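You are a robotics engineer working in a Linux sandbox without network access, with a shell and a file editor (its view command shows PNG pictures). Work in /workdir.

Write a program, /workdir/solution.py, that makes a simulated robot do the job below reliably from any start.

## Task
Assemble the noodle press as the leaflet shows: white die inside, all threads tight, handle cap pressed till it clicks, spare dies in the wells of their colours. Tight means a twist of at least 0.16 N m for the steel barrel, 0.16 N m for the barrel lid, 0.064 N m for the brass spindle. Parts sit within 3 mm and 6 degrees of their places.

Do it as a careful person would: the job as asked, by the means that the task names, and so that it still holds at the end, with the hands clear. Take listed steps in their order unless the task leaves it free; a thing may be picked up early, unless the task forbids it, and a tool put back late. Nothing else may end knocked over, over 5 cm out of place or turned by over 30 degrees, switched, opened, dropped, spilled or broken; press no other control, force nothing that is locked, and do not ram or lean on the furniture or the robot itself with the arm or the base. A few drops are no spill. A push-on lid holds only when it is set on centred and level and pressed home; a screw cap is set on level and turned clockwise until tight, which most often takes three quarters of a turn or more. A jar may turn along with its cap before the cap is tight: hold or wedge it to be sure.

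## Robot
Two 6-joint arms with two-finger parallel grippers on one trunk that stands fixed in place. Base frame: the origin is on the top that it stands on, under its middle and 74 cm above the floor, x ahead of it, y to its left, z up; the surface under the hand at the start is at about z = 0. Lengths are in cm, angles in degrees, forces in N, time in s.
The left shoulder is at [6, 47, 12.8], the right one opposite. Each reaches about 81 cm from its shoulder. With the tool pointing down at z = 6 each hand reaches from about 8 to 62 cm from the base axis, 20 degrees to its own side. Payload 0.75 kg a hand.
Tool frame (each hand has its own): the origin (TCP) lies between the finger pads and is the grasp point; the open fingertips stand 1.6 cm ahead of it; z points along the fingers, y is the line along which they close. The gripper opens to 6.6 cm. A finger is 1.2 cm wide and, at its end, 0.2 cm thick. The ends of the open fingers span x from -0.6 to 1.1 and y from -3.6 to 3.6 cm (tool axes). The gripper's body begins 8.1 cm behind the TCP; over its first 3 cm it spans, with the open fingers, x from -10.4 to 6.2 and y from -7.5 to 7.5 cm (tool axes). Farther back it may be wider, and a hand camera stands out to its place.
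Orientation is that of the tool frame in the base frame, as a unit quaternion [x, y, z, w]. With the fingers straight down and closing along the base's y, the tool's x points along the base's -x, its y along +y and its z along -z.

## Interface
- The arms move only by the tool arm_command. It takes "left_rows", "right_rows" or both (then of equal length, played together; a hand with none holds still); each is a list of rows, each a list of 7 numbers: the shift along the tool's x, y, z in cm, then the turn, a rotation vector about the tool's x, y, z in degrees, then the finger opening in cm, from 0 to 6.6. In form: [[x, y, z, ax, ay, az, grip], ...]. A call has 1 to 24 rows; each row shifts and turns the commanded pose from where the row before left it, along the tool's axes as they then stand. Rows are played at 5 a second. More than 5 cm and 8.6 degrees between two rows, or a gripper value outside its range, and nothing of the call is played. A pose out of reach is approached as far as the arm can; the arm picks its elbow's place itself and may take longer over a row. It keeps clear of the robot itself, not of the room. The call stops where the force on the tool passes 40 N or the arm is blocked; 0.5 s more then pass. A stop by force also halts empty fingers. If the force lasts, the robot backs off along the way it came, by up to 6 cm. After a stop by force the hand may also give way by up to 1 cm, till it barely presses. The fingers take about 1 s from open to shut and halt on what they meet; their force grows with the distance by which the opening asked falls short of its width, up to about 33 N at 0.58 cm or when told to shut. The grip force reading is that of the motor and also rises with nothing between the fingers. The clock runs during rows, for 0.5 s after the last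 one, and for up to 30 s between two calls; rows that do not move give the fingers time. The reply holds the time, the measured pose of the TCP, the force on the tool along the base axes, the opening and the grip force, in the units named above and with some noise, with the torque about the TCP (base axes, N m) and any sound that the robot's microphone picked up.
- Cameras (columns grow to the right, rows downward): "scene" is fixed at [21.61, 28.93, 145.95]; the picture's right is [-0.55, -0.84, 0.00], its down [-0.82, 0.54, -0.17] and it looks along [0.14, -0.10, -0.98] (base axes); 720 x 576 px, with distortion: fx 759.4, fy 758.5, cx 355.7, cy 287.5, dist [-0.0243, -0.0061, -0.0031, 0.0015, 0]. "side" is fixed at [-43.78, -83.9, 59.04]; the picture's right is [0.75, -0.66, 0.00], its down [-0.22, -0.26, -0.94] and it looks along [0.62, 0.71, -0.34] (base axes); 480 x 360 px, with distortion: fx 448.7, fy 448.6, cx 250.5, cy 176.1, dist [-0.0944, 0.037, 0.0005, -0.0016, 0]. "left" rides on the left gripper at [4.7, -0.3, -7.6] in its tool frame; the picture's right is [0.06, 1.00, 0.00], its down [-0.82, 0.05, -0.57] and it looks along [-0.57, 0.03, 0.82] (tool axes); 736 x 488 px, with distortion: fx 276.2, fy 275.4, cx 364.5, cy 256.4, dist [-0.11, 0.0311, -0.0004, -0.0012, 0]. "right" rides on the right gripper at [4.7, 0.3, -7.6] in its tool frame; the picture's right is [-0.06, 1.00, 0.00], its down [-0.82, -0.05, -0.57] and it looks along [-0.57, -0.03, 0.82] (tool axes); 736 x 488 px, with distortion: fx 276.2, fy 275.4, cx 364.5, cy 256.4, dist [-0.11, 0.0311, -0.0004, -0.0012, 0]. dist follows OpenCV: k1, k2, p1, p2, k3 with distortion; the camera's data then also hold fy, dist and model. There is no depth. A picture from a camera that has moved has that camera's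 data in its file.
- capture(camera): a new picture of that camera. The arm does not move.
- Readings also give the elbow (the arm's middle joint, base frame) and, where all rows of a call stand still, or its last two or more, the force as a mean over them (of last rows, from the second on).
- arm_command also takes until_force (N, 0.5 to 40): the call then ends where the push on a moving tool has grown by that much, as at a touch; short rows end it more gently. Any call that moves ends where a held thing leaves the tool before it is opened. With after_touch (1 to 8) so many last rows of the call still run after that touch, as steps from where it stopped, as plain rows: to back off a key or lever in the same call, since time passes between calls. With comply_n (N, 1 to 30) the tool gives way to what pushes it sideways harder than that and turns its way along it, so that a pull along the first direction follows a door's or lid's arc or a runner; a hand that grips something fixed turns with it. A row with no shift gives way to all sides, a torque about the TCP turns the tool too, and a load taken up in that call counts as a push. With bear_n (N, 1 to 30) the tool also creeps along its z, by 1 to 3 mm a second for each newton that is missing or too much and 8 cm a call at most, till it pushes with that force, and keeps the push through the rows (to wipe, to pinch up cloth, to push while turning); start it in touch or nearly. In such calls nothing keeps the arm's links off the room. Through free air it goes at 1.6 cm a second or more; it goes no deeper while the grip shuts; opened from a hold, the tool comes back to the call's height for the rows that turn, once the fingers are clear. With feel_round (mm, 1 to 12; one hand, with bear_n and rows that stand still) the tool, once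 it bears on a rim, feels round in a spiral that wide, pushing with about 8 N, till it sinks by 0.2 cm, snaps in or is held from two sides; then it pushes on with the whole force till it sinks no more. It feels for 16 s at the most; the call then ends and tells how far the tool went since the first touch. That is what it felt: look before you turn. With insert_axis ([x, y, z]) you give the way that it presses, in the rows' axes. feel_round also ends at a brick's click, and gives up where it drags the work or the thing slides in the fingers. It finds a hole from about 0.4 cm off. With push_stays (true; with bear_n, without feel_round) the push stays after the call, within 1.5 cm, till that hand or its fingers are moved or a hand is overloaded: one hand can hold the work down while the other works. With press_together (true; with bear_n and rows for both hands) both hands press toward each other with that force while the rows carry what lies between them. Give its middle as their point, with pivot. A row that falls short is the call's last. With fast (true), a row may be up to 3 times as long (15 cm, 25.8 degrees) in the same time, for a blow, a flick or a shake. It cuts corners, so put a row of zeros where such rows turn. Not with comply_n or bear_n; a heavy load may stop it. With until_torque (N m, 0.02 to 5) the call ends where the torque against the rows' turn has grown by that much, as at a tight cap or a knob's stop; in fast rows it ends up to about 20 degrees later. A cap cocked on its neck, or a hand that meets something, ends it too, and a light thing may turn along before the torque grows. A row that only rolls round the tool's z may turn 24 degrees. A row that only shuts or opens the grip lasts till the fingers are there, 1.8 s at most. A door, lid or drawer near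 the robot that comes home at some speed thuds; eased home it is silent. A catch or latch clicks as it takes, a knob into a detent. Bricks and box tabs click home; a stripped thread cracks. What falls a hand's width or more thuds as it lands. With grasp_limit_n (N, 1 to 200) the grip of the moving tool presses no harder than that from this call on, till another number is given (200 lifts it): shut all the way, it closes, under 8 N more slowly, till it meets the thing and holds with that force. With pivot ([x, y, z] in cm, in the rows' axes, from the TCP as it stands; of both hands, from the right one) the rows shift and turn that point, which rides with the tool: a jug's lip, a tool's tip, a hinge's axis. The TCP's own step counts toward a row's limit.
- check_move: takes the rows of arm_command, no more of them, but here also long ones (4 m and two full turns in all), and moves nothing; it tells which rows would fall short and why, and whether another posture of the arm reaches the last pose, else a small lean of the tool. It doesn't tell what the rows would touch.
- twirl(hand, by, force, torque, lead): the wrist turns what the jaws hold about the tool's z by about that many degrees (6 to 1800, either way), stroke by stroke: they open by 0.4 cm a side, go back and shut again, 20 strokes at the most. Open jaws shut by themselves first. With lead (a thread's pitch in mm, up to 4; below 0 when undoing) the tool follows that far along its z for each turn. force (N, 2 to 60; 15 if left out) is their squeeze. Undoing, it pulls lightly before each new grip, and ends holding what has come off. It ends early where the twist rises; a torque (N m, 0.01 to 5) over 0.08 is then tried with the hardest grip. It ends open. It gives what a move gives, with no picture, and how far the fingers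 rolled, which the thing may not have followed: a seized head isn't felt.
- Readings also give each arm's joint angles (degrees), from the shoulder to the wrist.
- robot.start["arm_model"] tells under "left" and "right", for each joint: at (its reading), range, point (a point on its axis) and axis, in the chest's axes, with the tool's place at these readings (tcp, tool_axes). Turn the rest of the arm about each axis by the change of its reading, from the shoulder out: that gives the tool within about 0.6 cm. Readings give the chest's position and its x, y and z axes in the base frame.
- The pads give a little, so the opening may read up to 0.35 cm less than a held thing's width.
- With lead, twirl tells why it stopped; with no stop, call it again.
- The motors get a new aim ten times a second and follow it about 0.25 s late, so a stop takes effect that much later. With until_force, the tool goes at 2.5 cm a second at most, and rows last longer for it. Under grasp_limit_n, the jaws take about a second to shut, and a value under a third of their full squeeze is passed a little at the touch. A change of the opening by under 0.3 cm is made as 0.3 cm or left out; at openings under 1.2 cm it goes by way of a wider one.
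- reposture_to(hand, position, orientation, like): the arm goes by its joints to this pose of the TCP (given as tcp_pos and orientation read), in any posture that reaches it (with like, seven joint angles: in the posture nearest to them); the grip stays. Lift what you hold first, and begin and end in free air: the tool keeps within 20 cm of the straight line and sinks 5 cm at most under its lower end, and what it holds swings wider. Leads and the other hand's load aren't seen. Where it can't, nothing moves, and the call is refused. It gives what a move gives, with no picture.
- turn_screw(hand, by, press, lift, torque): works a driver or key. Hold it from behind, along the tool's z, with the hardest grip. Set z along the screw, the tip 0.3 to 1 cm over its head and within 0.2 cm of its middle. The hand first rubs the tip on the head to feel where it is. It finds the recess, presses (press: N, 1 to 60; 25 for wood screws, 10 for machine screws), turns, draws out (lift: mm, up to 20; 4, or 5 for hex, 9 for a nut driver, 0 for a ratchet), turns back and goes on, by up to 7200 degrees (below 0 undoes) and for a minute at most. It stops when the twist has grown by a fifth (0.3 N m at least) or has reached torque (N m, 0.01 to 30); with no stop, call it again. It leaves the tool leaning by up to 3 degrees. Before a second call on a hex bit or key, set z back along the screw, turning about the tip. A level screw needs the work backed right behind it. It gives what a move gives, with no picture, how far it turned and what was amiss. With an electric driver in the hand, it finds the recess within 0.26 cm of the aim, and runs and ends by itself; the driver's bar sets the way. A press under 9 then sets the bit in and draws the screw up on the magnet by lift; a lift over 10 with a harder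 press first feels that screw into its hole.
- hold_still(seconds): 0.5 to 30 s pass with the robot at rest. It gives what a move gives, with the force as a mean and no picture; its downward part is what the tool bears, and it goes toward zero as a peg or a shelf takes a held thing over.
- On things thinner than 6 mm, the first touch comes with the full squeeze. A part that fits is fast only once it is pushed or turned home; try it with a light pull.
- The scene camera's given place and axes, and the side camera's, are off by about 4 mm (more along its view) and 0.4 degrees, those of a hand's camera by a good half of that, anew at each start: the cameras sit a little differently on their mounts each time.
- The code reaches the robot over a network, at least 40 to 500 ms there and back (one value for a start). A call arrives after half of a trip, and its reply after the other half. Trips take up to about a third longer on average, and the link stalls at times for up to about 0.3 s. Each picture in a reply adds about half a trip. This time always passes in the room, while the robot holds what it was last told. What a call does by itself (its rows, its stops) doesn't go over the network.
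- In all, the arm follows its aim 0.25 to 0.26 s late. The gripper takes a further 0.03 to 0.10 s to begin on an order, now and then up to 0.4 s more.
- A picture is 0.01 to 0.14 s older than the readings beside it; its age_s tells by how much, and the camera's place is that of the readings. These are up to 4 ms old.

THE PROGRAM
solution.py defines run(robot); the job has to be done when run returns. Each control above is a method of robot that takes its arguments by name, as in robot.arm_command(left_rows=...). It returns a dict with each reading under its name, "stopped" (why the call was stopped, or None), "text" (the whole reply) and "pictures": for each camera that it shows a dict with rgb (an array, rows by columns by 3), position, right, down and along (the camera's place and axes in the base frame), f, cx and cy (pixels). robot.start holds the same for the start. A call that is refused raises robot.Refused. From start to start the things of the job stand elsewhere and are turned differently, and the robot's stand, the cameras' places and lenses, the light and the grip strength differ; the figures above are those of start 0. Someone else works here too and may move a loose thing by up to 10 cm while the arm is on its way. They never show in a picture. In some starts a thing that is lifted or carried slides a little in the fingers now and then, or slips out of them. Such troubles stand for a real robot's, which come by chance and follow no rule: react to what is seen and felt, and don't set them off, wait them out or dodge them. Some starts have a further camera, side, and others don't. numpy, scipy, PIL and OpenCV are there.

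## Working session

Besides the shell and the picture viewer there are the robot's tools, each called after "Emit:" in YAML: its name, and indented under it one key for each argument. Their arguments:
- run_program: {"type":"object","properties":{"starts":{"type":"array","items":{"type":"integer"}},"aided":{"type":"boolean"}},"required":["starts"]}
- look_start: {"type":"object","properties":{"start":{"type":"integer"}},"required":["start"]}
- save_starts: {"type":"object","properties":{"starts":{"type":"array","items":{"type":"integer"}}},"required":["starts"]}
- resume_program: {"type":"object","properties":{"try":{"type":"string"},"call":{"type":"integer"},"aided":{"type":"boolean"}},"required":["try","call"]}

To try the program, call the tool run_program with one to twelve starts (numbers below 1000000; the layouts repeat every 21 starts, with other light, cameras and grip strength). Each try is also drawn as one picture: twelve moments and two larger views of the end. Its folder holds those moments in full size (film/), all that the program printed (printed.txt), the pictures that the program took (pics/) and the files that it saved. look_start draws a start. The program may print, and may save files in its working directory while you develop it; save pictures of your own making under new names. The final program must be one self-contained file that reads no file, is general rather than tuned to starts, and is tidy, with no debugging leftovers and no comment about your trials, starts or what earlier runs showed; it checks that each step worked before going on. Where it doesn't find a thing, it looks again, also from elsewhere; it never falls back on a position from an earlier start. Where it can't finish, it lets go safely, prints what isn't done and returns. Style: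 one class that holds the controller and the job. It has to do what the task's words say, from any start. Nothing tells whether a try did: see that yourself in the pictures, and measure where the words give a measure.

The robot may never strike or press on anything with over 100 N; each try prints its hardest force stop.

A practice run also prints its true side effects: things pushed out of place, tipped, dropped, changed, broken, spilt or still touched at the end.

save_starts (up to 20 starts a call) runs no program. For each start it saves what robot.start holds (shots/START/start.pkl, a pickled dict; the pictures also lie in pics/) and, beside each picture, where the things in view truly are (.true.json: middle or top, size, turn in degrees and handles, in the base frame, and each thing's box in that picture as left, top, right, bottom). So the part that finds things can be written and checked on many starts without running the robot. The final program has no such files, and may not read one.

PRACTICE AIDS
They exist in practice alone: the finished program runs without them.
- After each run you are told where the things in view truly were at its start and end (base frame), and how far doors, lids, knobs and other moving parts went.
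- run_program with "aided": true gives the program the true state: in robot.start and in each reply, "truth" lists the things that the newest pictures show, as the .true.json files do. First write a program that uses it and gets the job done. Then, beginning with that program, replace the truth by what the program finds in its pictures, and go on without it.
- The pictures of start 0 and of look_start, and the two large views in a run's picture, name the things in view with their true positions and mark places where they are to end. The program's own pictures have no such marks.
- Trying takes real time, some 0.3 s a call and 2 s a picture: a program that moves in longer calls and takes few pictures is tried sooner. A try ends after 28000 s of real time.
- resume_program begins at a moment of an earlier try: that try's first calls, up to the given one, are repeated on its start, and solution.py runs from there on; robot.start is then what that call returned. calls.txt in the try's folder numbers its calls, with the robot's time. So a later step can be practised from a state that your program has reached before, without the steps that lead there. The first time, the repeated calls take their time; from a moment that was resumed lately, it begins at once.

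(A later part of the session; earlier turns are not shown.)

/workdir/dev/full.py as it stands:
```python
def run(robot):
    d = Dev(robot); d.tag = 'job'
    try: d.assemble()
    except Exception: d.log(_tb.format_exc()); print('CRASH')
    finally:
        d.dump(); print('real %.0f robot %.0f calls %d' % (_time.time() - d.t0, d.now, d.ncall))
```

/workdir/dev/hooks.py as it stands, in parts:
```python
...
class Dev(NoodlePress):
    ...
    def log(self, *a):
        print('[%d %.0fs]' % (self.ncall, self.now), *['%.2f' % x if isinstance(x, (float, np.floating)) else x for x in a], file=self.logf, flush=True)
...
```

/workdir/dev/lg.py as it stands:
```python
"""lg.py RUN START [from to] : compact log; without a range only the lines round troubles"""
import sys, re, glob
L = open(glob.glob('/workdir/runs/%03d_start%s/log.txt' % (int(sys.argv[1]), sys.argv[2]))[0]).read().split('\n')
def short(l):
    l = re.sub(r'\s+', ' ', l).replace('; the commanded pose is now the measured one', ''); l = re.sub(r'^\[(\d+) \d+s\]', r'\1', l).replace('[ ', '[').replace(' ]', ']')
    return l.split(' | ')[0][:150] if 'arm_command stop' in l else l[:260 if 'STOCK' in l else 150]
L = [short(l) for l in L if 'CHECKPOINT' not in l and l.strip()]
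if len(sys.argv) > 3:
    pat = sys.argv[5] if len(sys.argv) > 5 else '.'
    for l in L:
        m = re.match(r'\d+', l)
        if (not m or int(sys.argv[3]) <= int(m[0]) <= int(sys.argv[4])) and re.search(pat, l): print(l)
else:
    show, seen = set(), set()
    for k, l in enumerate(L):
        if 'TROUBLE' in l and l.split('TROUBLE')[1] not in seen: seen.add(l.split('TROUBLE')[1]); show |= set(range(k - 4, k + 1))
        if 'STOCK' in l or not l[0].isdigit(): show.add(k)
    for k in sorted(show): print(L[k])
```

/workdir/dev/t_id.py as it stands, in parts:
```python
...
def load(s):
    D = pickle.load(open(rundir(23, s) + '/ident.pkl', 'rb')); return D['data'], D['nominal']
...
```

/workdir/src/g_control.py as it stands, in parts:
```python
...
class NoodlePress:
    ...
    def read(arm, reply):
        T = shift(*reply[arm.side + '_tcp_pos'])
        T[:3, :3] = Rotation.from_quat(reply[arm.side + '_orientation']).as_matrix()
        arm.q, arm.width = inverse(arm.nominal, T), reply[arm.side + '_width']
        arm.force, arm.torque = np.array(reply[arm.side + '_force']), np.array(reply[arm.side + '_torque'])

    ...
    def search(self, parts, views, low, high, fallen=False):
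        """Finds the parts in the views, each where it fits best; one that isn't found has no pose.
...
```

Emit:
run_program:
  starts: [42,43,44,45,46,47,48,49,50,51,52,53]

```text
start 42: the program ran to its end; ended at 1933 s after 849 calls; force stops 0; side effects: none; picture: runs/030_start42/film.png
truly, at the start (base frame, cm): noodle bowl middle [41.9, 27.8, 3.3], turned 162.0 degrees; steel pillar middle [33.2, 44.9, 4.7], turned 77.0 degrees; steel pillar middle [32.5, 50.2, 3.5], turned 60.0 degrees; press bridge middle [40.4, 47.0, 2.0], turned -100.0 degrees; white noodle die middle [14.3, 25.5, 0.8], turned -96.0 degrees; red noodle die middle [29.1, -27.7, 2.0], turned -178.0 degrees; green noodle die middle [25.7, 11.8, 2.0], turned 112.0 degrees; yellow noodle die middle [39.5, -24.6, 2.0], turned -168.0 degrees; orange piston middle [15.6, 32.0, 2.5], turned 9.0 degrees; cross handle middle [53.0, -17.9, 1.4], turned -34.0 degrees; steel barrel middle [27.7, 26.4, 4.1], turned -93.0 degrees; barrel lid middle [22.6, 0.7, 2.4], turned -26.0 degrees; brass spindle middle [53.0, 8.9, 1.4], turned -8.0 degrees; handle cap middle [30.3, -12.1, 2.0], turned 123.0 degrees; yellow t-shirt middle [31.6, -41.2, 1.2], its own corners (two of the hem, then the upper outer ends) [[19.1, -34.1, 0.2], [20.4, -33.8, 1.2], [29.2, -42.2, 1.6], [29.7, -43.8, 0.5]], the middle of its top edge [21.8, -48.3, 0.9], 25% lying open; press foot middle [39.1, 8.8, 2.6], turned -90.0 degrees
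truly, at the end (base frame, cm): noodle bowl middle [42.2, 8.7, 4.7], turned -72.0 degrees; steel pillar middle [42.0, 1.2, 6.2], turned -71.0 degrees; steel pillar middle [42.1, 16.4, 6.2], turned -124.0 degrees; press bridge middle [42.1, 8.8, 9.3], turned -91.0 degrees; white noodle die middle [42.1, 8.8, 10.3], turned -47.0 degrees; red noodle die middle [33.2, 15.4, 3.4], turned 96.0 degrees; green noodle die middle [33.3, 8.8, 3.4], turned -90.0 degrees; yellow noodle die middle [33.3, 2.1, 3.4], turned -121.0 degrees; orange piston middle [42.1, 8.8, 13.0], turned -119.0 degrees; cross handle middle [42.1, 8.9, 19.5], turned 93.0 degrees; steel barrel middle [42.1, 8.8, 12.4], turned -61.0 degrees; barrel lid middle [42.1, 8.8, 15.6], turned 149.0 degrees; brass spindle middle [42.1, 8.8, 17.9], turned -147.0 degrees; handle cap middle [42.1, 8.8, 20.9], turned 116.0 degrees; yellow t-shirt middle [31.6, -41.2, 1.2], its own corners (two of the hem, then the upper outer ends) [[19.1, -34.1, 0.2], [20.4, -33.8, 1.2], [29.2, -42.2, 1.6], [29.7, -43.8, 0.5]], the middle of its top edge [21.8, -48.3, 0.9], 25% lying open; noodle press leaflet middle [61.9, 38.8, 13.3], turned -90.0 degrees
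Trouble: the lid is not where it was.
Trouble: the fingers do not get round the cap.
The press is assembled.
real 3475 robot 1933 calls 849

start 43: the program ran to its end; ended at 2405 s after 899 calls; force stops 0; side effects: none; picture: runs/030_start43/film.png
truly, at the start (base frame, cm): noodle bowl middle [41.0, 26.7, 3.3], turned -101.0 degrees; steel pillar middle [31.4, 28.0, 4.7], turned 71.0 degrees; steel pillar middle [31.5, 31.3, 4.7], turned -90.0 degrees; press bridge middle [37.1, 46.7, 2.0], turned -136.0 degrees; white noodle die middle [20.5, 45.0, 2.0], turned -170.0 degrees; red noodle die middle [39.5, -6.9, 2.0], turned -176.0 degrees; green noodle die middle [27.8, -25.0, 2.0], turned 28.0 degrees; yellow noodle die middle [39.2, -25.5, 2.0], turned 23.0 degrees; orange piston middle [15.0, 23.9, 1.9], turned 73.0 degrees; cross handle middle [53.2, -14.7, 1.3], turned 65.0 degrees; steel barrel middle [24.8, 29.9, 4.1], turned 61.0 degrees; barrel lid middle [25.1, 12.1, 2.4], turned -84.0 degrees; brass spindle middle [55.1, 7.8, 1.3], turned 20.0 degrees; handle cap middle [44.5, -23.3, 2.0], turned 115.0 degrees; press foot middle [39.1, 8.8, 2.6], turned -90.0 degrees; pastry board middle [34.5, 8.8, 1.7], turned -90.0 degrees
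truly, at the end (base frame, cm): noodle bowl middle [42.1, 8.8, 4.7], turned -59.0 degrees; steel pillar middle [42.0, 1.1, 6.2], turned -45.0 degrees; steel pillar middle [42.2, 16.3, 6.2], turned 134.0 degrees; press bridge middle [42.1, 8.6, 9.3], turned 90.0 degrees; white noodle die middle [42.1, 8.5, 10.3], turned 96.0 degrees; red noodle die middle [33.3, 15.2, 3.4], turned -60.0 degrees; green noodle die middle [33.2, 8.7, 3.4], turned -68.0 degrees; yellow noodle die middle [33.3, 2.1, 3.4], turned 91.0 degrees; orange piston middle [42.1, 8.6, 13.0], turned -52.0 degrees; cross handle middle [42.1, 8.6, 19.5], turned -93.0 degrees; steel barrel middle [42.1, 8.6, 12.4], turned 91.0 degrees; barrel lid middle [42.1, 8.6, 15.6], turned 58.0 degrees; brass spindle middle [42.1, 8.6, 17.9], turned -35.0 degrees; handle cap middle [42.1, 8.6, 20.9], turned 153.0 degrees; yellow t-shirt middle [31.6, -41.1, 1.2], its own corners (two of the hem, then the upper outer ends) [[19.1, -34.1, 0.2], [20.4, -33.7, 1.2], [29.2, -42.2, 1.6], [29.7, -43.8, 0.5]], the middle of its top edge [21.9, -48.3, 0.9], 25% lying open; noodle press leaflet middle [61.9, 38.8, 13.3], turned -90.0 degrees
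Trouble: the bowl is not where it was.
Trouble: the fingers do not get round the cap.
Trouble: the yellow die does not sit in its place.
Trouble: the yellow die does not sit in its place.
The press is assembled.
real 4017 robot 2405 calls 899

start 44: the program ran to its end; ended at 1978 s after 861 calls; force stops 0; side effects: none; picture: runs/030_start44/film.png
truly, at the start (base frame, cm): noodle bowl middle [43.5, 28.3, 3.3], turned -90.0 degrees; steel pillar middle [32.9, 23.3, 4.7], turned 77.0 degrees; steel pillar middle [35.5, 31.3, 4.7], turned 177.0 degrees; press bridge middle [36.5, 47.4, 1.9], turned 114.0 degrees; white noodle die middle [21.1, 39.7, 2.0], turned -173.0 degrees; red noodle die middle [52.9, -16.2, 1.5], turned -157.0 degrees; green noodle die middle [37.8, -10.3, 2.0], turned 11.0 degrees; yellow noodle die middle [26.3, -10.8, 2.0], turned -4.0 degrees; orange piston middle [16.1, 33.5, 2.6], turned 90.0 degrees; cross handle middle [31.9, -23.5, 1.8], turned -33.0 degrees; steel barrel middle [23.5, 23.8, 4.1], turned -90.0 degrees; barrel lid middle [42.9, -23.6, 2.4], turned 156.0 degrees; brass spindle middle [31.3, -14.8, 2.5], turned 11.0 degrees; handle cap middle [26.9, 13.2, 2.0], turned -65.0 degrees; press foot middle [39.1, 8.8, 2.6], turned -90.0 degrees; pastry board middle [34.5, 8.8, 1.7], turned -90.0 degrees
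truly, at the end (base frame, cm): noodle bowl middle [42.1, 8.8, 4.7], turned 41.0 degrees; steel pillar middle [42.2, 16.4, 6.2], turned -55.0 degrees; steel pillar middle [42.0, 1.2, 6.2], turned -100.0 degrees; press bridge middle [42.1, 8.8, 9.3], turned 89.0 degrees; white noodle die middle [42.0, 8.9, 10.3], turned -179.0 degrees; red noodle die middle [33.3, 15.4, 3.4], turned -114.0 degrees; green noodle die middle [33.3, 8.9, 3.4], turned -33.0 degrees; yellow noodle die middle [33.3, 2.1, 3.4], turned 56.0 degrees; orange piston middle [42.1, 8.9, 13.0], turned -147.0 degrees; cross handle middle [42.0, 8.8, 19.5], turned 82.0 degrees; steel barrel middle [42.1, 8.8, 12.4], turned 101.0 degrees; barrel lid middle [42.1, 8.8, 15.6], turned 143.0 degrees; brass spindle middle [42.1, 8.8, 17.9], turned -158.0 degrees; handle cap middle [42.1, 8.8, 20.9], turned -16.0 degrees; yellow t-shirt middle [31.6, -41.1, 1.2], its own corners (two of the hem, then the upper outer ends) [[19.1, -34.1, 0.2], [20.4, -33.7, 1.2], [29.2, -42.2, 1.6], [29.7, -43.8, 0.5]], the middle of its top edge [21.9, -48.3, 0.9], 25% lying open; noodle press leaflet middle [61.9, 38.8, 13.3], turned -90.0 degrees
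Trouble: the spindle is not where it was.
Trouble: the spindle is not where it was.
The press is assembled.
real 3717 robot 1978 calls 861

start 45: the program ran to its end; ended at 1745 s after 813 calls; force stops 0; side effects: none; picture: runs/030_start45/film.png
truly, at the start (base frame, cm): noodle bowl middle [43.5, 28.3, 3.3], turned -90.0 degrees; steel pillar middle [34.5, 22.5, 4.7], turned -13.0 degrees; steel pillar middle [33.7, 35.3, 4.7], turned 35.0 degrees; press bridge middle [42.2, 46.5, 2.0], turned -43.0 degrees; white noodle die middle [24.0, 44.0, 2.0], turned 91.0 degrees; red noodle die middle [30.7, -15.4, 2.0], turned 119.0 degrees; green noodle die middle [28.5, -8.1, 2.0], turned -101.0 degrees; yellow noodle die middle [24.7, 16.4, 2.0], turned 178.0 degrees; orange piston middle [15.1, 33.4, 1.9], turned -128.0 degrees; cross handle middle [46.3, -23.2, 1.8], turned -103.0 degrees; steel barrel middle [15.1, 21.5, 3.6], turned 106.0 degrees; barrel lid middle [45.0, -9.8, 2.4], turned -19.0 degrees; brass spindle middle [53.1, 13.4, 1.4], turned 14.0 degrees; handle cap middle [16.0, -7.1, 0.8], turned 61.0 degrees; press foot middle [39.1, 8.8, 2.6], turned -90.0 degrees; pastry board middle [34.5, 8.8, 1.7], turned -90.0 degrees
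truly, at the end (base frame, cm): noodle bowl middle [42.1, 8.6, 4.7], turned 82.0 degrees; steel pillar middle [42.1, 16.3, 6.2], turned -141.0 degrees; steel pillar middle [42.0, 1.1, 6.2], turned -57.0 degrees; press bridge middle [42.0, 8.7, 9.3], turned -91.0 degrees; white noodle die middle [42.1, 8.6, 10.3], turned 137.0 degrees; red noodle die middle [33.4, 15.2, 3.4], turned -147.0 degrees; green noodle die middle [33.3, 8.6, 3.4], turned 20.0 degrees; yellow noodle die middle [33.3, 2.0, 3.4], turned -141.0 degrees; cross handle middle [42.1, 8.7, 19.5], turned -69.0 degrees; steel barrel middle [42.0, 8.7, 12.4], turned 162.0 degrees; barrel lid middle [42.0, 8.7, 15.6], turned -64.0 degrees; brass spindle middle [42.0, 8.7, 17.9], turned 113.0 degrees; handle cap middle [42.0, 8.7, 20.9], turned 75.0 degrees; yellow t-shirt middle [31.6, -41.1, 1.2], its own corners (two of the hem, then the upper outer ends) [[19.1, -34.1, 0.2], [20.4, -33.7, 1.2], [29.2, -42.2, 1.6], [29.7, -43.8, 0.5]], the middle of its top edge [21.9, -48.3, 0.9], 25% lying open; noodle press leaflet middle [61.9, 38.8, 13.3], turned -90.0 degrees; pastry board middle [34.5, 8.8, 1.7], turned -90.0 degrees
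The press is assembled.
real 3302 robot 1745 calls 813

start 46: the program ran to its end; ended at 1947 s after 888 calls; force stops 0; side effects: none; picture: runs/030_start46/film.png
truly, at the start (base frame, cm): noodle bowl middle [43.5, 28.3, 3.3], turned -90.0 degrees; steel pillar middle [31.5, 24.8, 4.7], turned -90.0 degrees; steel pillar middle [36.2, 46.9, 3.5], turned -54.0 degrees; press bridge middle [40.5, 40.8, 2.1], turned 0.0 degrees; white noodle die middle [16.1, 35.8, 1.5], turned 15.0 degrees; red noodle die middle [37.0, -24.2, 2.0], turned 109.0 degrees; green noodle die middle [36.7, -5.9, 2.0], turned -123.0 degrees; yellow noodle die middle [27.5, -7.2, 2.0], turned -90.0 degrees; orange piston middle [14.8, 23.4, 1.9], turned -14.0 degrees; cross handle middle [29.1, -25.2, 1.8], turned 78.0 degrees; steel barrel middle [27.8, 33.2, 4.1], turned -2.0 degrees; barrel lid middle [18.6, -6.0, 2.4], turned -105.0 degrees; brass spindle middle [45.3, -19.6, 2.5], turned 136.0 degrees; handle cap middle [42.2, -29.5, 0.8], turned 110.0 degrees; press foot middle [39.1, 8.8, 2.6], turned -90.0 degrees; pastry board middle [34.5, 8.8, 1.7], turned -90.0 degrees
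truly, at the end (base frame, cm): noodle bowl middle [42.1, 8.9, 4.7], turned -64.0 degrees; steel pillar middle [42.1, 16.5, 6.2], turned 11.0 degrees; steel pillar middle [42.0, 1.2, 6.2], turned 103.0 degrees; press bridge middle [42.0, 8.9, 9.3], turned 89.0 degrees; red noodle die middle [33.3, 15.5, 3.4], turned 16.0 degrees; green noodle die middle [33.3, 8.9, 3.4], turned -80.0 degrees; yellow noodle die middle [33.2, 2.3, 3.4], turned 175.0 degrees; orange piston middle [42.1, 8.8, 13.0], turned -174.0 degrees; cross handle middle [42.0, 8.9, 19.5], turned 76.0 degrees; steel barrel middle [42.0, 8.9, 12.4], turned 1.0 degrees; barrel lid middle [42.0, 8.9, 15.6], turned -83.0 degrees; brass spindle middle [42.0, 8.9, 17.9], turned 137.0 degrees; handle cap middle [42.0, 8.9, 20.9], turned -88.0 degrees; yellow t-shirt middle [31.6, -41.1, 1.2], its own corners (two of the hem, then the upper outer ends) [[19.1, -34.1, 0.2], [20.4, -33.7, 1.2], [29.2, -42.2, 1.6], [29.7, -43.8, 0.5]], the middle of its top edge [21.9, -48.3, 0.9], 25% lying open; noodle press leaflet middle [62.2, 38.8, 13.3], turned -90.0 degrees; pastry board middle [34.5, 8.8, 1.7], turned -90.0 degrees
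Trouble: the spindle is not where it was.
Trouble: the yellow die does not sit in its place.
The press is assembled.
real 3535 robot 1947 calls 888

start 47: the program ran to its end; ended at 2268 s after 983 calls; force stops 0; side effects: none; picture: runs/030_start47/film.png
truly, at the start (base frame, cm): noodle bowl middle [43.5, 23.3, 3.3], turned -90.0 degrees; steel pillar middle [35.0, 22.2, 4.7], turned -114.0 degrees; steel pillar middle [35.4, 43.3, 3.5], turned 24.0 degrees; press bridge middle [40.5, 35.8, 2.1], turned 0.0 degrees; white noodle die middle [16.9, 34.2, 1.7], turned 49.0 degrees; red noodle die middle [18.4, -12.2, 2.0], turned 36.0 degrees; green noodle die middle [27.5, -10.8, 2.0], turned 78.0 degrees; yellow noodle die middle [35.0, -10.8, 2.0], turned -175.0 degrees; orange piston middle [25.9, 26.3, 3.1], turned -177.0 degrees; cross handle middle [28.9, -21.3, 1.8], turned 86.0 degrees; steel barrel middle [13.7, 19.6, 2.9], turned -49.0 degrees; barrel lid middle [46.9, -15.5, 2.4], turned -146.0 degrees; brass spindle middle [47.2, -29.9, 2.5], turned 48.0 degrees; handle cap middle [39.8, -35.1, 0.8], turned 55.0 degrees; press foot middle [39.1, 3.8, 2.6], turned -90.0 degrees; pastry board middle [34.5, 3.8, 1.7], turned -90.0 degrees
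truly, at the end (base frame, cm): noodle bowl middle [42.1, 3.9, 4.7], turned -167.0 degrees; steel pillar middle [42.1, -3.8, 6.2], turned 129.0 degrees; steel pillar middle [42.0, 11.4, 6.2], turned 124.0 degrees; press bridge middle [42.1, 3.8, 9.3], turned -90.0 degrees; white noodle die middle [42.0, 3.8, 10.3], turned 136.0 degrees; red noodle die middle [33.3, 10.4, 3.4], turned 56.0 degrees; green noodle die middle [33.3, 3.8, 3.4], turned 114.0 degrees; yellow noodle die middle [33.3, -2.7, 3.4], turned 177.0 degrees; orange piston middle [42.1, 3.8, 13.0], turned -167.0 degrees; cross handle middle [42.1, 3.8, 19.5], turned 122.0 degrees; steel barrel middle [42.1, 3.8, 12.4], turned 57.0 degrees; barrel lid middle [42.1, 3.8, 15.6], turned -85.0 degrees; brass spindle middle [42.1, 3.8, 17.9], turned -177.0 degrees; handle cap middle [42.1, 3.8, 20.9], turned -83.0 degrees; yellow t-shirt middle [31.6, -46.2, 1.2], its own corners (two of the hem, then the upper outer ends) [[19.1, -39.1, 0.2], [20.4, -38.8, 1.2], [29.2, -47.2, 1.6], [29.7, -48.8, 0.5]], the middle of its top edge [21.8, -53.3, 0.9], 25% lying open; noodle press leaflet middle [61.9, 33.8, 13.3], turned -90.0 degrees
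Trouble: the spindle is not where it was.
The press is assembled.
real 4120 robot 2268 calls 983

start 48: the program ran to its end; ended at 1971 s after 901 calls; force stops 0; side effects: none; picture: runs/030_start48/film.png
truly, at the start (base frame, cm): noodle bowl middle [43.5, 28.3, 3.3], turned -90.0 degrees; steel pillar middle [36.9, 36.7, 4.7], turned 164.0 degrees; steel pillar middle [34.4, 31.1, 4.7], turned 78.0 degrees; press bridge middle [39.9, 48.3, 1.8], turned 52.0 degrees; white noodle die middle [26.8, 44.5, 2.0], turned 147.0 degrees; red noodle die middle [16.7, -5.7, 1.7], turned -161.0 degrees; green noodle die middle [38.1, -8.7, 2.0], turned -141.0 degrees; yellow noodle die middle [52.3, 0.9, 1.7], turned -18.0 degrees; orange piston middle [15.5, 27.8, 2.5], turned 20.0 degrees; cross handle middle [27.5, -8.8, 1.8], turned -16.0 degrees; steel barrel middle [23.3, 28.7, 4.1], turned -12.0 degrees; barrel lid middle [52.6, -11.9, 2.0], turned 92.0 degrees; brass spindle middle [24.3, -1.6, 2.5], turned -11.0 degrees; handle cap middle [39.6, -22.1, 2.0], turned -38.0 degrees; pastry board middle [34.5, 8.8, 1.7], turned -90.0 degrees; press foot middle [39.1, 8.8, 2.6], turned -90.0 degrees
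truly, at the end (base frame, cm): noodle bowl middle [42.3, 8.8, 4.7], turned 113.0 degrees; steel pillar middle [42.0, 1.2, 6.2], turned 82.0 degrees; steel pillar middle [42.2, 16.4, 6.2], turned -50.0 degrees; press bridge middle [42.1, 8.8, 9.3], turned 89.0 degrees; white noodle die middle [42.2, 8.9, 10.3], turned 70.0 degrees; red noodle die middle [33.4, 15.4, 3.4], turned 46.0 degrees; green noodle die middle [33.3, 8.7, 3.4], turned -50.0 degrees; yellow noodle die middle [33.3, 2.1, 3.4], turned -88.0 degrees; orange piston middle [42.2, 8.8, 13.0], turned -58.0 degrees; cross handle middle [42.1, 8.8, 19.5], turned -66.0 degrees; steel barrel middle [42.1, 8.8, 12.4], turned 32.0 degrees; barrel lid middle [42.1, 8.8, 15.6], turned 0.0 degrees; brass spindle middle [42.1, 8.8, 17.9], turned 115.0 degrees; handle cap middle [42.1, 8.8, 20.9], turned 169.0 degrees; yellow t-shirt middle [31.6, -41.1, 1.2], its own corners (two of the hem, then the upper outer ends) [[19.1, -34.1, 0.2], [20.4, -33.7, 1.2], [29.2, -42.2, 1.6], [29.7, -43.8, 0.5]], the middle of its top edge [21.9, -48.3, 0.9], 25% lying open; noodle press leaflet middle [61.9, 38.8, 13.3], turned -90.0 degrees
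Trouble: the red die does not sit in its place.
Trouble: the red die does not sit in its place.
The press is assembled.
real 3630 robot 1971 calls 901

start 49: the program ran to its end; ended at 2431 s after 1059 calls; force stops 0; side effects: none; picture: runs/030_start49/film.png
truly, at the start (base frame, cm): noodle bowl middle [43.0, 25.6, 3.3], turned -177.0 degrees; steel pillar middle [45.5, 43.4, 3.5], turned 84.0 degrees; steel pillar middle [29.7, 22.4, 4.7], turned -57.0 degrees; press bridge middle [40.5, 35.8, 2.1], turned 0.0 degrees; white noodle die middle [25.6, 35.2, 2.0], turned -74.0 degrees; red noodle die middle [36.7, -29.4, 2.0], turned -111.0 degrees; green noodle die middle [52.7, -17.8, 1.5], turned -109.0 degrees; yellow noodle die middle [28.3, -32.5, 2.0], turned -104.0 degrees; orange piston middle [16.2, 34.6, 2.6], turned -114.0 degrees; cross handle middle [46.9, -28.4, 1.8], turned -6.0 degrees; steel barrel middle [17.7, 18.0, 4.1], turned 98.0 degrees; barrel lid middle [32.5, -21.8, 2.4], turned 93.0 degrees; brass spindle middle [34.8, -14.3, 2.5], turned 88.0 degrees; handle cap middle [25.8, -25.2, 2.0], turned -87.0 degrees; press foot middle [39.1, 3.8, 2.6], turned -90.0 degrees; pastry board middle [34.5, 3.8, 1.7], turned -90.0 degrees
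truly, at the end (base frame, cm): noodle bowl middle [42.0, 3.6, 4.7], turned -129.0 degrees; steel pillar middle [42.1, 11.4, 6.2], turned -103.0 degrees; steel pillar middle [42.1, -3.9, 6.2], turned -168.0 degrees; press bridge middle [42.1, 3.8, 9.3], turned -90.0 degrees; white noodle die middle [42.1, 3.7, 10.3], turned 70.0 degrees; red noodle die middle [33.3, 10.3, 3.4], turned 160.0 degrees; green noodle die middle [33.3, 3.9, 3.4], turned -75.0 degrees; yellow noodle die middle [33.3, -2.7, 3.4], turned -45.0 degrees; orange piston middle [42.1, 3.8, 13.0], turned 22.0 degrees; cross handle middle [42.2, 3.8, 19.5], turned 90.0 degrees; steel barrel middle [42.1, 3.8, 12.4], turned -79.0 degrees; barrel lid middle [42.1, 3.8, 15.6], turned -146.0 degrees; brass spindle middle [42.1, 3.8, 17.9], turned -90.0 degrees; handle cap middle [42.1, 3.8, 20.9], turned 32.0 degrees; yellow t-shirt middle [31.6, -46.2, 1.2], its own corners (two of the hem, then the upper outer ends) [[19.1, -39.1, 0.2], [20.4, -38.8, 1.2], [29.2, -47.2, 1.6], [29.7, -48.8, 0.5]], the middle of its top edge [21.8, -53.3, 0.9], 25% lying open; noodle press leaflet middle [61.9, 33.8, 13.3], turned -90.0 degrees
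Trouble: the spindle is not where it was.
Trouble: the red die does not sit in its place.
The press is assembled.
real 4473 robot 2431 calls 1059

start 50: the program ran to its end; ended at 2173 s after 880 calls; force stops 0; side effects: none; picture: runs/030_start50/film.png
truly, at the start (base frame, cm): noodle bowl middle [43.5, 28.3, 3.3], turned -90.0 degrees; steel pillar middle [32.5, 23.0, 4.7], turned -2.0 degrees; steel pillar middle [35.3, 34.7, 4.7], turned 17.0 degrees; press bridge middle [41.1, 44.3, 2.1], turned -178.0 degrees; white noodle die middle [24.7, 44.5, 2.0], turned 13.0 degrees; red noodle die middle [51.0, -21.4, 2.0], turned 164.0 degrees; green noodle die middle [16.7, -6.6, 1.7], turned 73.0 degrees; yellow noodle die middle [26.1, 0.3, 2.0], turned 61.0 degrees; orange piston middle [20.1, 45.4, 3.1], turned 1.0 degrees; cross handle middle [45.8, -29.9, 0.6], turned 175.0 degrees; steel barrel middle [18.1, 30.4, 4.1], turned -90.0 degrees; barrel lid middle [42.0, -8.7, 2.4], turned -145.0 degrees; brass spindle middle [62.7, 5.9, 1.3], turned -9.0 degrees; handle cap middle [50.6, 2.6, 2.0], turned 145.0 degrees; press foot middle [39.1, 8.8, 2.6], turned -90.0 degrees; pastry board middle [34.5, 8.8, 1.7], turned -90.0 degrees
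truly, at the end (base frame, cm): noodle bowl middle [42.1, 8.6, 4.7], turned 62.0 degrees; steel pillar middle [42.1, 16.3, 6.2], turned 60.0 degrees; steel pillar middle [42.1, 1.1, 6.2], turned -30.0 degrees; press bridge middle [42.1, 8.7, 9.3], turned -91.0 degrees; white noodle die middle [42.2, 8.7, 10.3], turned -72.0 degrees; red noodle die middle [33.4, 15.3, 3.4], turned -56.0 degrees; green noodle die middle [33.3, 8.6, 3.4], turned -112.0 degrees; yellow noodle die middle [33.2, 2.2, 3.4], turned 175.0 degrees; orange piston middle [42.1, 8.6, 13.0], turned -143.0 degrees; cross handle middle [42.1, 8.6, 19.5], turned 109.0 degrees; steel barrel middle [42.1, 8.7, 12.4], turned -79.0 degrees; barrel lid middle [42.1, 8.7, 15.6], turned -58.0 degrees; brass spindle middle [42.1, 8.7, 17.9], turned -73.0 degrees; handle cap middle [42.1, 8.7, 20.9], turned 170.0 degrees; yellow t-shirt middle [31.6, -41.2, 1.2], its own corners (two of the hem, then the upper outer ends) [[19.1, -34.1, 0.2], [20.4, -33.8, 1.2], [29.2, -42.2, 1.6], [29.7, -43.8, 0.5]], the middle of its top edge [21.8, -48.3, 0.9], 25% lying open; noodle press leaflet middle [62.2, 38.8, 13.3], turned -90.0 degrees
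Trouble: the left arm was stopped in row 4 (left hand): the held thing left the tool; the commanded pose is now the measured one.
The press is assembled.
real 3904 robot 2173 calls 880

start 51: the program ran to its end; ended at 2150 s after 954 calls; force stops 0; side effects: none; picture: runs/030_start51/film.png
truly, at the start (base frame, cm): noodle bowl middle [40.6, 27.3, 3.3], turned 174.0 degrees; steel pillar middle [31.5, 24.8, 4.7], turned -90.0 degrees; steel pillar middle [48.5, 40.6, 4.7], turned -15.0 degrees; press bridge middle [36.7, 44.1, 2.1], turned 52.0 degrees; white noodle die middle [16.8, 36.2, 1.7], turned 122.0 degrees; red noodle die middle [23.0, 10.3, 2.0], turned -58.0 degrees; green noodle die middle [30.6, -15.8, 2.0], turned 24.0 degrees; yellow noodle die middle [49.8, -7.0, 2.0], turned -173.0 degrees; orange piston middle [25.9, 31.3, 3.1], turned -89.0 degrees; cross handle middle [26.3, -23.0, 1.8], turned -167.0 degrees; steel barrel middle [19.5, 23.0, 4.1], turned 172.0 degrees; barrel lid middle [22.5, 2.7, 2.4], turned 83.0 degrees; brass spindle middle [34.5, -5.2, 2.5], turned -7.0 degrees; handle cap middle [36.6, -24.0, 2.0], turned -180.0 degrees; press foot middle [39.1, 8.8, 2.6], turned -90.0 degrees; pastry board middle [34.5, 8.8, 1.7], turned -90.0 degrees
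truly, at the end (base frame, cm): noodle bowl middle [42.2, 8.6, 4.7], turned -18.0 degrees; steel pillar middle [42.2, 16.1, 6.2], turned 80.0 degrees; steel pillar middle [42.1, 0.9, 6.2], turned -102.0 degrees; press bridge middle [42.2, 8.5, 9.3], turned 89.0 degrees; red noodle die middle [33.5, 15.1, 3.4], turned -145.0 degrees; green noodle die middle [33.3, 8.5, 3.4], turned -62.0 degrees; yellow noodle die middle [33.3, 1.9, 3.4], turned -165.0 degrees; orange piston middle [42.2, 8.4, 13.0], turned 105.0 degrees; cross handle middle [42.2, 8.5, 19.5], turned -86.0 degrees; steel barrel middle [42.2, 8.5, 12.4], turned -128.0 degrees; barrel lid middle [42.2, 8.5, 15.6], turned 63.0 degrees; brass spindle middle [42.2, 8.5, 17.9], turned -146.0 degrees; handle cap middle [42.2, 8.5, 20.9], turned 0.0 degrees; yellow t-shirt middle [31.6, -41.2, 1.2], its own corners (two of the hem, then the upper outer ends) [[19.1, -34.1, 0.2], [20.4, -33.8, 1.2], [29.2, -42.2, 1.6], [29.7, -43.8, 0.5]], the middle of its top edge [21.8, -48.3, 0.9], 25% lying open; noodle press leaflet middle [61.9, 38.8, 13.3], turned -90.0 degrees; pastry board middle [34.6, 8.7, 1.7], turned -90.0 degrees
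Trouble: the white die does not go into its place.
Trouble: the piston is not where it was.
The press is assembled.
real 4111 robot 2150 calls 954

start 52: the program ran to its end; ended at 2220 s after 891 calls; force stops 0; side effects: none; picture: runs/030_start52/film.png
truly, at the start (base frame, cm): noodle bowl middle [43.5, 28.3, 3.3], turned -90.0 degrees; steel pillar middle [33.8, 22.5, 4.7], turned -72.0 degrees; steel pillar middle [43.7, 49.7, 3.5], turned -154.0 degrees; press bridge middle [40.5, 40.8, 2.1], turned 0.0 degrees; white noodle die middle [16.6, 31.0, 1.6], turned 177.0 degrees; red noodle die middle [22.6, 9.1, 2.0], turned -35.0 degrees; green noodle die middle [36.1, -11.4, 2.0], turned 98.0 degrees; yellow noodle die middle [26.5, -16.6, 2.0], turned 144.0 degrees; orange piston middle [23.9, 25.5, 3.1], turned 35.0 degrees; cross handle middle [25.5, -23.3, 1.8], turned -173.0 degrees; steel barrel middle [23.5, 48.3, 3.6], turned 122.0 degrees; barrel lid middle [49.0, -9.2, 2.4], turned 51.0 degrees; brass spindle middle [46.7, -23.0, 2.5], turned 169.0 degrees; handle cap middle [26.9, 1.7, 2.0], turned -15.0 degrees; press foot middle [39.1, 8.8, 2.6], turned -90.0 degrees; pastry board middle [34.5, 8.8, 1.7], turned -90.0 degrees
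truly, at the end (base frame, cm): noodle bowl middle [42.1, 9.0, 4.7], turned -65.0 degrees; steel pillar middle [42.0, 1.3, 6.2], turned 156.0 degrees; steel pillar middle [42.0, 16.5, 6.2], turned -141.0 degrees; press bridge middle [42.0, 8.8, 9.3], turned 90.0 degrees; white noodle die middle [41.9, 8.9, 10.3], turned -132.0 degrees; red noodle die middle [33.2, 15.5, 3.4], turned 120.0 degrees; green noodle die middle [33.3, 8.9, 3.4], turned -2.0 degrees; yellow noodle die middle [33.1, 2.2, 3.4], turned -169.0 degrees; orange piston middle [42.0, 8.9, 13.0], turned -111.0 degrees; cross handle middle [42.0, 8.8, 19.5], turned -79.0 degrees; steel barrel middle [42.0, 8.8, 12.4], turned -27.0 degrees; barrel lid middle [42.0, 8.8, 15.6], turned -162.0 degrees; brass spindle middle [42.0, 8.8, 17.9], turned 41.0 degrees; handle cap middle [42.0, 8.8, 20.9], turned 86.0 degrees; yellow t-shirt middle [31.6, -41.1, 1.2], its own corners (two of the hem, then the upper outer ends) [[19.1, -34.1, 0.2], [20.4, -33.7, 1.2], [29.2, -42.2, 1.6], [29.7, -43.8, 0.5]], the middle of its top edge [21.9, -48.3, 0.9], 25% lying open; noodle press leaflet middle [62.2, 38.8, 13.3], turned -90.0 degrees
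Trouble: the spindle is not where it was.
Trouble: the yellow die does not sit in its place.
The press is assembled.
real 3984 robot 2220 calls 891

start 53: the program ran to its end; ended at 2017 s after 936 calls; force stops 0; side effects: none; picture: runs/030_start53/film.png
truly, at the start (base frame, cm): noodle bowl middle [43.5, 28.3, 3.3], turned -90.0 degrees; steel pillar middle [49.4, 37.7, 4.7], turned 163.0 degrees; steel pillar middle [35.5, 25.6, 4.7], turned -175.0 degrees; press bridge middle [38.2, 47.6, 1.7], turned -19.0 degrees; white noodle die middle [18.9, 38.7, 2.0], turned -63.0 degrees; red noodle die middle [52.9, 1.9, 1.5], turned -52.0 degrees; green noodle die middle [28.6, -23.0, 2.0], turned -8.0 degrees; yellow noodle die middle [23.6, -3.9, 2.0], turned -70.0 degrees; orange piston middle [26.6, 30.8, 3.1], turned 171.0 degrees; cross handle middle [36.1, -17.8, 1.8], turned 115.0 degrees; steel barrel middle [16.2, 23.0, 3.8], turned 126.0 degrees; barrel lid middle [52.8, -9.1, 2.0], turned -50.0 degrees; brass spindle middle [51.2, -20.0, 2.5], turned 107.0 degrees; handle cap middle [23.6, -10.0, 2.0], turned 69.0 degrees; press foot middle [39.1, 8.8, 2.6], turned -90.0 degrees; pastry board middle [34.5, 8.8, 1.7], turned -90.0 degrees
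truly, at the end (base frame, cm): noodle bowl middle [42.3, 8.7, 4.7], turned 27.0 degrees; steel pillar middle [42.2, 16.2, 6.2], turned -134.0 degrees; steel pillar middle [42.1, 1.1, 6.2], turned -21.0 degrees; press bridge middle [42.2, 8.7, 9.3], turned 90.0 degrees; white noodle die middle [42.1, 8.7, 10.3], turned 60.0 degrees; red noodle die middle [33.4, 15.2, 3.4], turned 66.0 degrees; green noodle die middle [33.3, 8.8, 3.4], turned -103.0 degrees; yellow noodle die middle [33.3, 2.1, 3.4], turned 38.0 degrees; orange piston middle [42.1, 8.7, 13.0], turned 80.0 degrees; cross handle middle [42.2, 8.7, 19.5], turned 79.0 degrees; steel barrel middle [42.2, 8.7, 12.4], turned -151.0 degrees; barrel lid middle [42.2, 8.7, 15.6], turned 177.0 degrees; brass spindle middle [42.2, 8.7, 17.9], turned 79.0 degrees; handle cap middle [42.2, 8.7, 20.9], turned 88.0 degrees; yellow t-shirt middle [31.6, -41.1, 1.2], its own corners (two of the hem, then the upper outer ends) [[19.1, -34.1, 0.2], [20.4, -33.7, 1.2], [29.2, -42.2, 1.6], [29.7, -43.8, 0.5]], the middle of its top edge [21.9, -48.3, 0.9], 25% lying open; noodle press leaflet middle [61.9, 38.8, 13.3], turned -90.0 degrees
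Trouble: the left arm was stopped in row 6 (left hand): the held thing left the tool; the commanded pose is now the measured one.
The press is assembled.
real 3610 robot 2017 calls 936
```

```bash
cd /workdir && cp -r src /tmp/src_run030; for s in 42 43 44 45 46 47 48 49 50 51 52 53; do python3 - <<E
import re
L=open('runs/030_start$s/log.txt').read().split('\n')
out=[]
for i,l in enumerate(L):
    if '] tight' in l:
        tw=[x for x in L[:i] if '] tw ' in x][-1]
        t=re.search(r'\[([^\[\]]*)\] [\d.]+$',tw).group(1).split()[-1]
        out.append('%s/%s'%(l.split()[-1],t))
pr=[l for l in L if '] press' in l]
print($s,out,'snap' if any('snap' in l for l in L) else 'NO SNAP', len(pr), pr[-1][-40:] if pr else '')
E
done; cd dev; python3 lg.py 030 51 0 9999 'MOUNT|TROUBLE|find|askew|sits|seated| in ' | sed -n '10,42p' | cut -c1-170
```

```text
42 ['734.10/0.39', '731.51/0.31', '2177.89/0.19'] snap 7  0.17 -0.05  0.  ] [ 3.7 -2.4 16.5] snap
43 ['733.91/0.28', '792.76/0.3', '2182.32/0.24'] snap 11  0.41  0.1  -0.03] [ 2.5 -2.2 23.3] snap
44 ['736.18/0.28', '739.14/0.35', '2210.18/0.23'] snap 9  0.31  0.05 -0.07] [-2.1  1.5 15.8] snap
45 ['733.33/0.29', '742.71/0.28', '2187.70/0.23'] snap 11  0.04 -0.27  0.09] [ 0.7 -1.4 20.8] snap
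46 ['738.49/0.29', '730.70/0.28', '2167.52/0.2'] snap 10  0.23  0.04  0.02] [-1.8  3.3 17.6] snap
47 ['734.13/0.28', '736.41/0.3', '2172.54/0.2'] snap 8  0.45  0.04  0.41] [-1.   3.6 13.9] snap
48 ['727.26/0.28', '741.96/0.28', '2170.06/0.21'] snap 9  0.16  0.02  0.11] [ 3.8 -2.2 19.3] snap
49 ['742.24/0.28', '733.50/0.32', '2189.25/0.23'] snap 9  0.37  0.05  0.01] [-3.6  3.8 15.6] snap
50 ['767.47/0.34', '741.55/0.31', '2182.29/0.19'] snap 7  0.28 -0.14 -0.08] [ 1.6 -0.3 13.4] snap
51 ['742.22/0.41', '752.35/0.28', '2184.21/0.33'] snap 11  0.47 -0.04 -0.06] [-1.9  1.4 16.7] snap
52 ['743.89/0.32', '730.73/0.36', '2184.65/0.18'] snap 8 -0.08  0.06 -0.12] [ 1.8 -1.6 17.6] snap
53 ['724.18/0.28', '747.85/0.29', '2173.85/0.18'] snap 10  0.38 -0.02  0.23] [ 2.2  2.1 21.6] snap
155 in 0.01
156 seated [-0.07 -0.06 0.04 0.49 -0.3 -0.06]
160 sits pillar 0.65 93 0 [0.02 -0.08 -0.03 0.63 -0.74 0.]
160 MOUNT bridge
177 in 0.04
178 seated [0.04 0.01 0.05 0.98 0.05 0.13]
182 sits bridge 0.72 637 0 [0.02 -0.02 0.03 0.2 -0.59 0.14]
182 MOUNT white die
205 in 0.35
221 in 0.57
240 in 1.02
256 in 0.79
271 in 0.63
284 in 0.67
285 TROUBLE the white die does not go into its place
309 find white die 5 0.86 (array([16.52, 36.09, 1.67]), np.float64(31.71890576409238))
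309 MOUNT white die
329 in 0.25
330 seated [-0.33 0.09 0.26 0.31 2.07 0.21]
339 sits white die 0.81 304 0 [0.07 -0.04 0.03 -2.41 -1.77 0.01]
339 MOUNT barrel
354 in 0.11
355 seated [-0.05 0.11 0.1 -0.35 0.02 0.12]
356 arm_command stopped in row 4 (left hand): the torque grew by the amount asked
403 arm_command stopped in row 5 (left hand): the torque grew by the amount asked
407 arm_command stopped in row 9 (left hand): the torque grew by the amount asked
412 sits barrel 0.78 231 0 [-0.01 -0.02 -0.02 -0.22 0.26 0.]
412 MOUNT piston
414 TROUBLE the piston is not where it was
423 find piston 4 0.75 (array([24.85, 23.88, 3.04]), np.float64(0.8763996772325368))
423 MOUNT piston
449 in -0.09
450 seated [-0.01 -0.07 -0.06 0.09 -0.57 0.]
```

View /workdir/runs/030_start51/film.png

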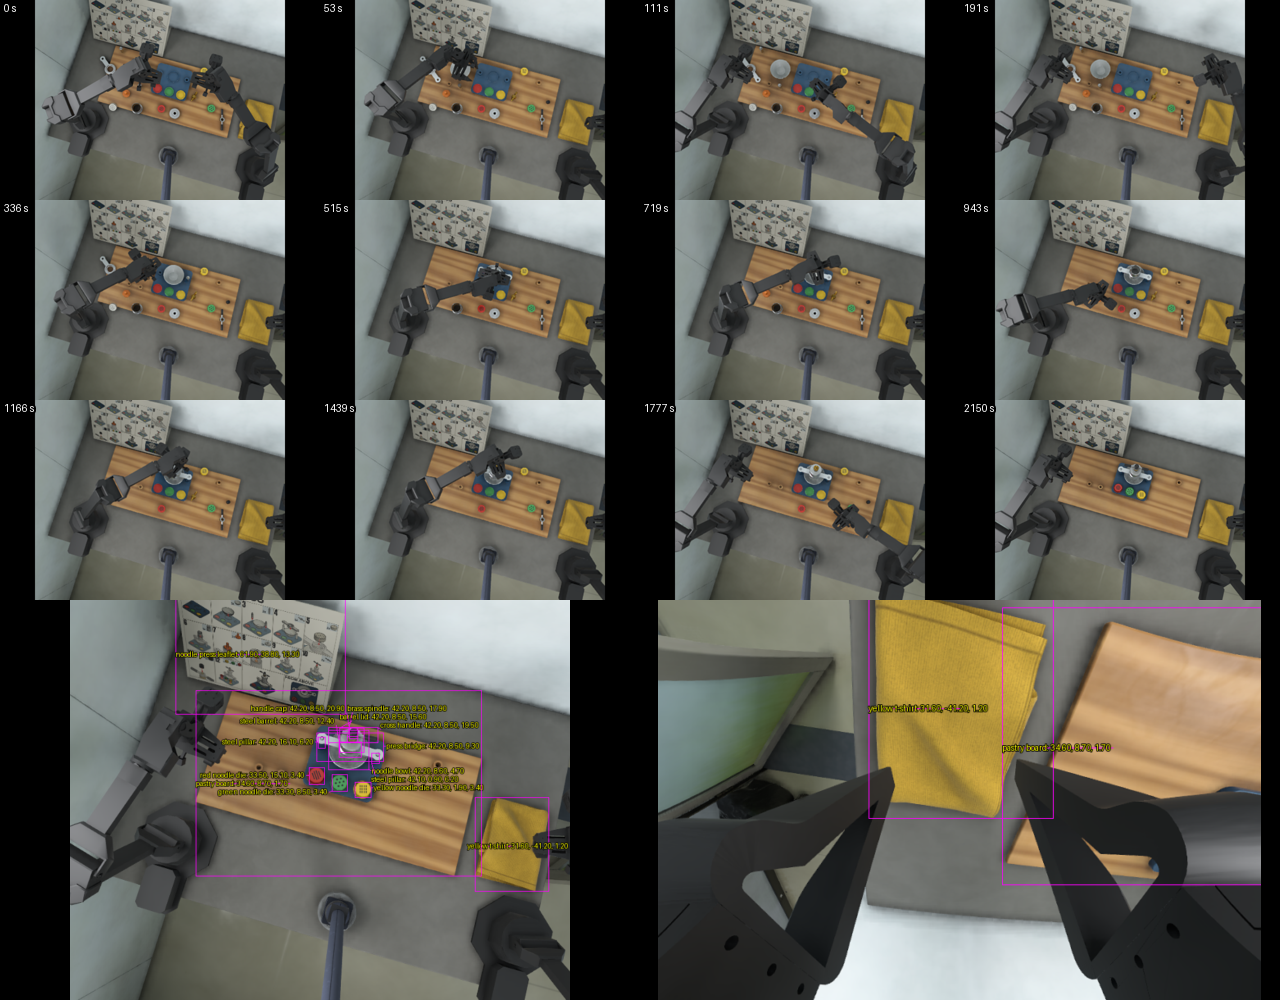

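```bash
cd /workdir && python3 - <<'E'
import json,glob
for d in sorted(glob.glob('shots/*'),key=lambda s:int(s.split('/')[1])):
    seen=set()
    for f in glob.glob(d+'/pics/*.true.json'):
        j=json.load(open(f)); th=j['things'] if isinstance(j,dict) else j
        for t in th:
            if 'leaflet' in t['name']: seen.add(tuple(t.get('centre',t.get('middle'))))
    print(d.split('/')[1],seen,end='; ')
E
cd dev; echo; python3 lg.py 030 51 182 242 | cut -c1-150
```

```text
0 {(61.9, 38.8, 13.3)}; 1 set(); 2 {(61.9, 38.8, 13.3)}; 3 set(); 4 set(); 5 set(); 6 set(); 7 set(); 8 set(); 9 set(); 10 set(); 11 set(); 12 set(); 13 set(); 14 set(); 15 set(); 16 set(); 17 set(); 18 {(61.9, 38.8, 13.3)}; 19 set(); 20 set(); 21 set(); 22 set(); 23 set(); 24 set(); 25 {(61.9, 38.8, 13.3)}; 26 set(); 27 set(); 28 set(); 29 set(); 30 set(); 31 set(); 32 set(); 33 set(); 34 set(); 35 set(); 36 set(); 37 set(); 38 set(); 39 set(); 
182 view 50
182 carrier foot 0.74 489 [0.02 -0. -0.05 0.41 0.24 0.06]
182 sits bridge 0.72 637 0 [0.02 -0.02 0.03 0.2 -0.59 0.14]
182 MOUNT white die
182 direct white die 1.07
184 view 51
184 take white die left lean 15.04 0.85 110 [-0.06 0.02 0.07 0.77 1.2 3.18]
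187 grip white die -0.14 [0. 0.05 0.1 -0.24 -0.12 0.03]
191 view 52
191 load 0.70 99 [0.08 -0.08 -0.03 0.37 2.04 0.01] 7 4.06
191 carrier bridge 0.79 139 [-0.02 -0.04 0.04 0.07 0.01 0.2]
195 over [0.01 -0.02 0.96 -0.18 -0.03 -0.01] lean 27.84
196 sink 0.66 [-0.03 -0. 0.66 0.07 -0.04 0.04] [0. 0.3 -1.1]
197 sink 0.36 [-0.06 -0.03 0.4 -0.04 0.2 0.06] [0.6 0.6 0.4]
198 sink 0.06 [-0.07 0.05 0.36 0.36 0.3 0.19] [-0.1 1.6 4.]
199 sink -0.24 [-0.26 0.1 0.39 0.6 0.91 0.13] [-1.1 1.1 5.]
200 sink -0.24 [-0.13 0.07 0.35 0.48 0.66 0.16] [-0.7 1.4 6.2]
203 sink 0.07 [-0.06 0.08 0.36 0.45 0.43 0.05] [-0.4 1.4 1.4]
204 sink -0.23 [-0.1 0.07 0.36 0.47 0.43 0.16] [-0.4 0.2 1.2]
205 sink -0.23 [-0.17 0.06 0.35 0.48 0.66 0.16] [-1.9 2.2 6.8]
205 in 0.35
208 view 53
208 load 0.62 100 [0.2 -0.08 -0.13 0.15 2.36 -0.37] 7 4.03
208 carrier bridge 0.76 162 [-0.14 -0.02 0.05 0.02 0.04 -0.18]
211 over [-0.03 -0.02 1.17 -0.04 0.02 -0.14] lean 25.49
212 sink 0.87 [-0.07 -0.08 0.93 0.05 0.28 0.19] [0.5 0.2 -0.7]
213 sink 0.57 [-0.06 0.02 0.65 0.24 0.16 0.02] [0. 0.4 -1.7]
214 sink 0.27 [-0.13 -0.12 0.58 0.19 0.39 0.26] [-1. 3.3 0.7]
215 sink -0.03 [-0.25 -0. 0.59 0.51 0.62 0.07] [-0.4 2.3 7.6]
216 sink -0.03 [-0.26 -0.03 0.58 0.51 0.62 0.07] [-0.7 3.2 6.9]
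219 sink 0.28 [-0.13 -0.07 0.58 0.14 0.39 0.04] [0.8 -1.9 1.7]
220 sink -0.02 [-0.2 -0.06 0.56 0.37 0.49 -0.02] [-0.5 1.7 4.3]
221 sink -0.02 [-0.16 -0.05 0.57 0.39 0.38 0.1] [0.1 0.7 3.8]
221 in 0.57
224 view 54
224 load 0.71 98 [0.13 -0.13 -0.36 -0.05 0.96 -1.2] 7 4.03
224 carrier bridge 0.78 157 [-0.06 0.06 0.05 0.03 0.03 -0.08]
231 over [-0.02 -0.03 1.41 0.03 0.04 -0.05] lean 24.52
232 sink 1.11 [-0.04 -0.04 1.34 0.03 0.15 -0.05] [-1.4 2.2 0.1]
233 sink 0.81 [-0.06 -0.07 1.06 -0.03 0.16 0.19] [-1.5 3.2 0.]
234 sink 0.51 [-0.22 0.05 1.06 0.51 0.73 0.41] [1.2 -0.1 6.5]
235 sink 0.51 [-0.23 0.02 1.07 0.33 0.73 0.1] [-0.1 1.8 7.6]
238 sink 0.75 [-0.14 -0.09 1.01 0.17 0.26 0.02] [-1. 2.3 1.4]
239 sink 0.45 [-0.32 0.01 1.03 0.56 0.83 0.05] [-0.9 2.2 5.5]
240 sink 0.45 [-0.27 -0.07 1.02 0.35 0.73 0.21] [-1.6 2. 4.8]
240 in 1.02
```

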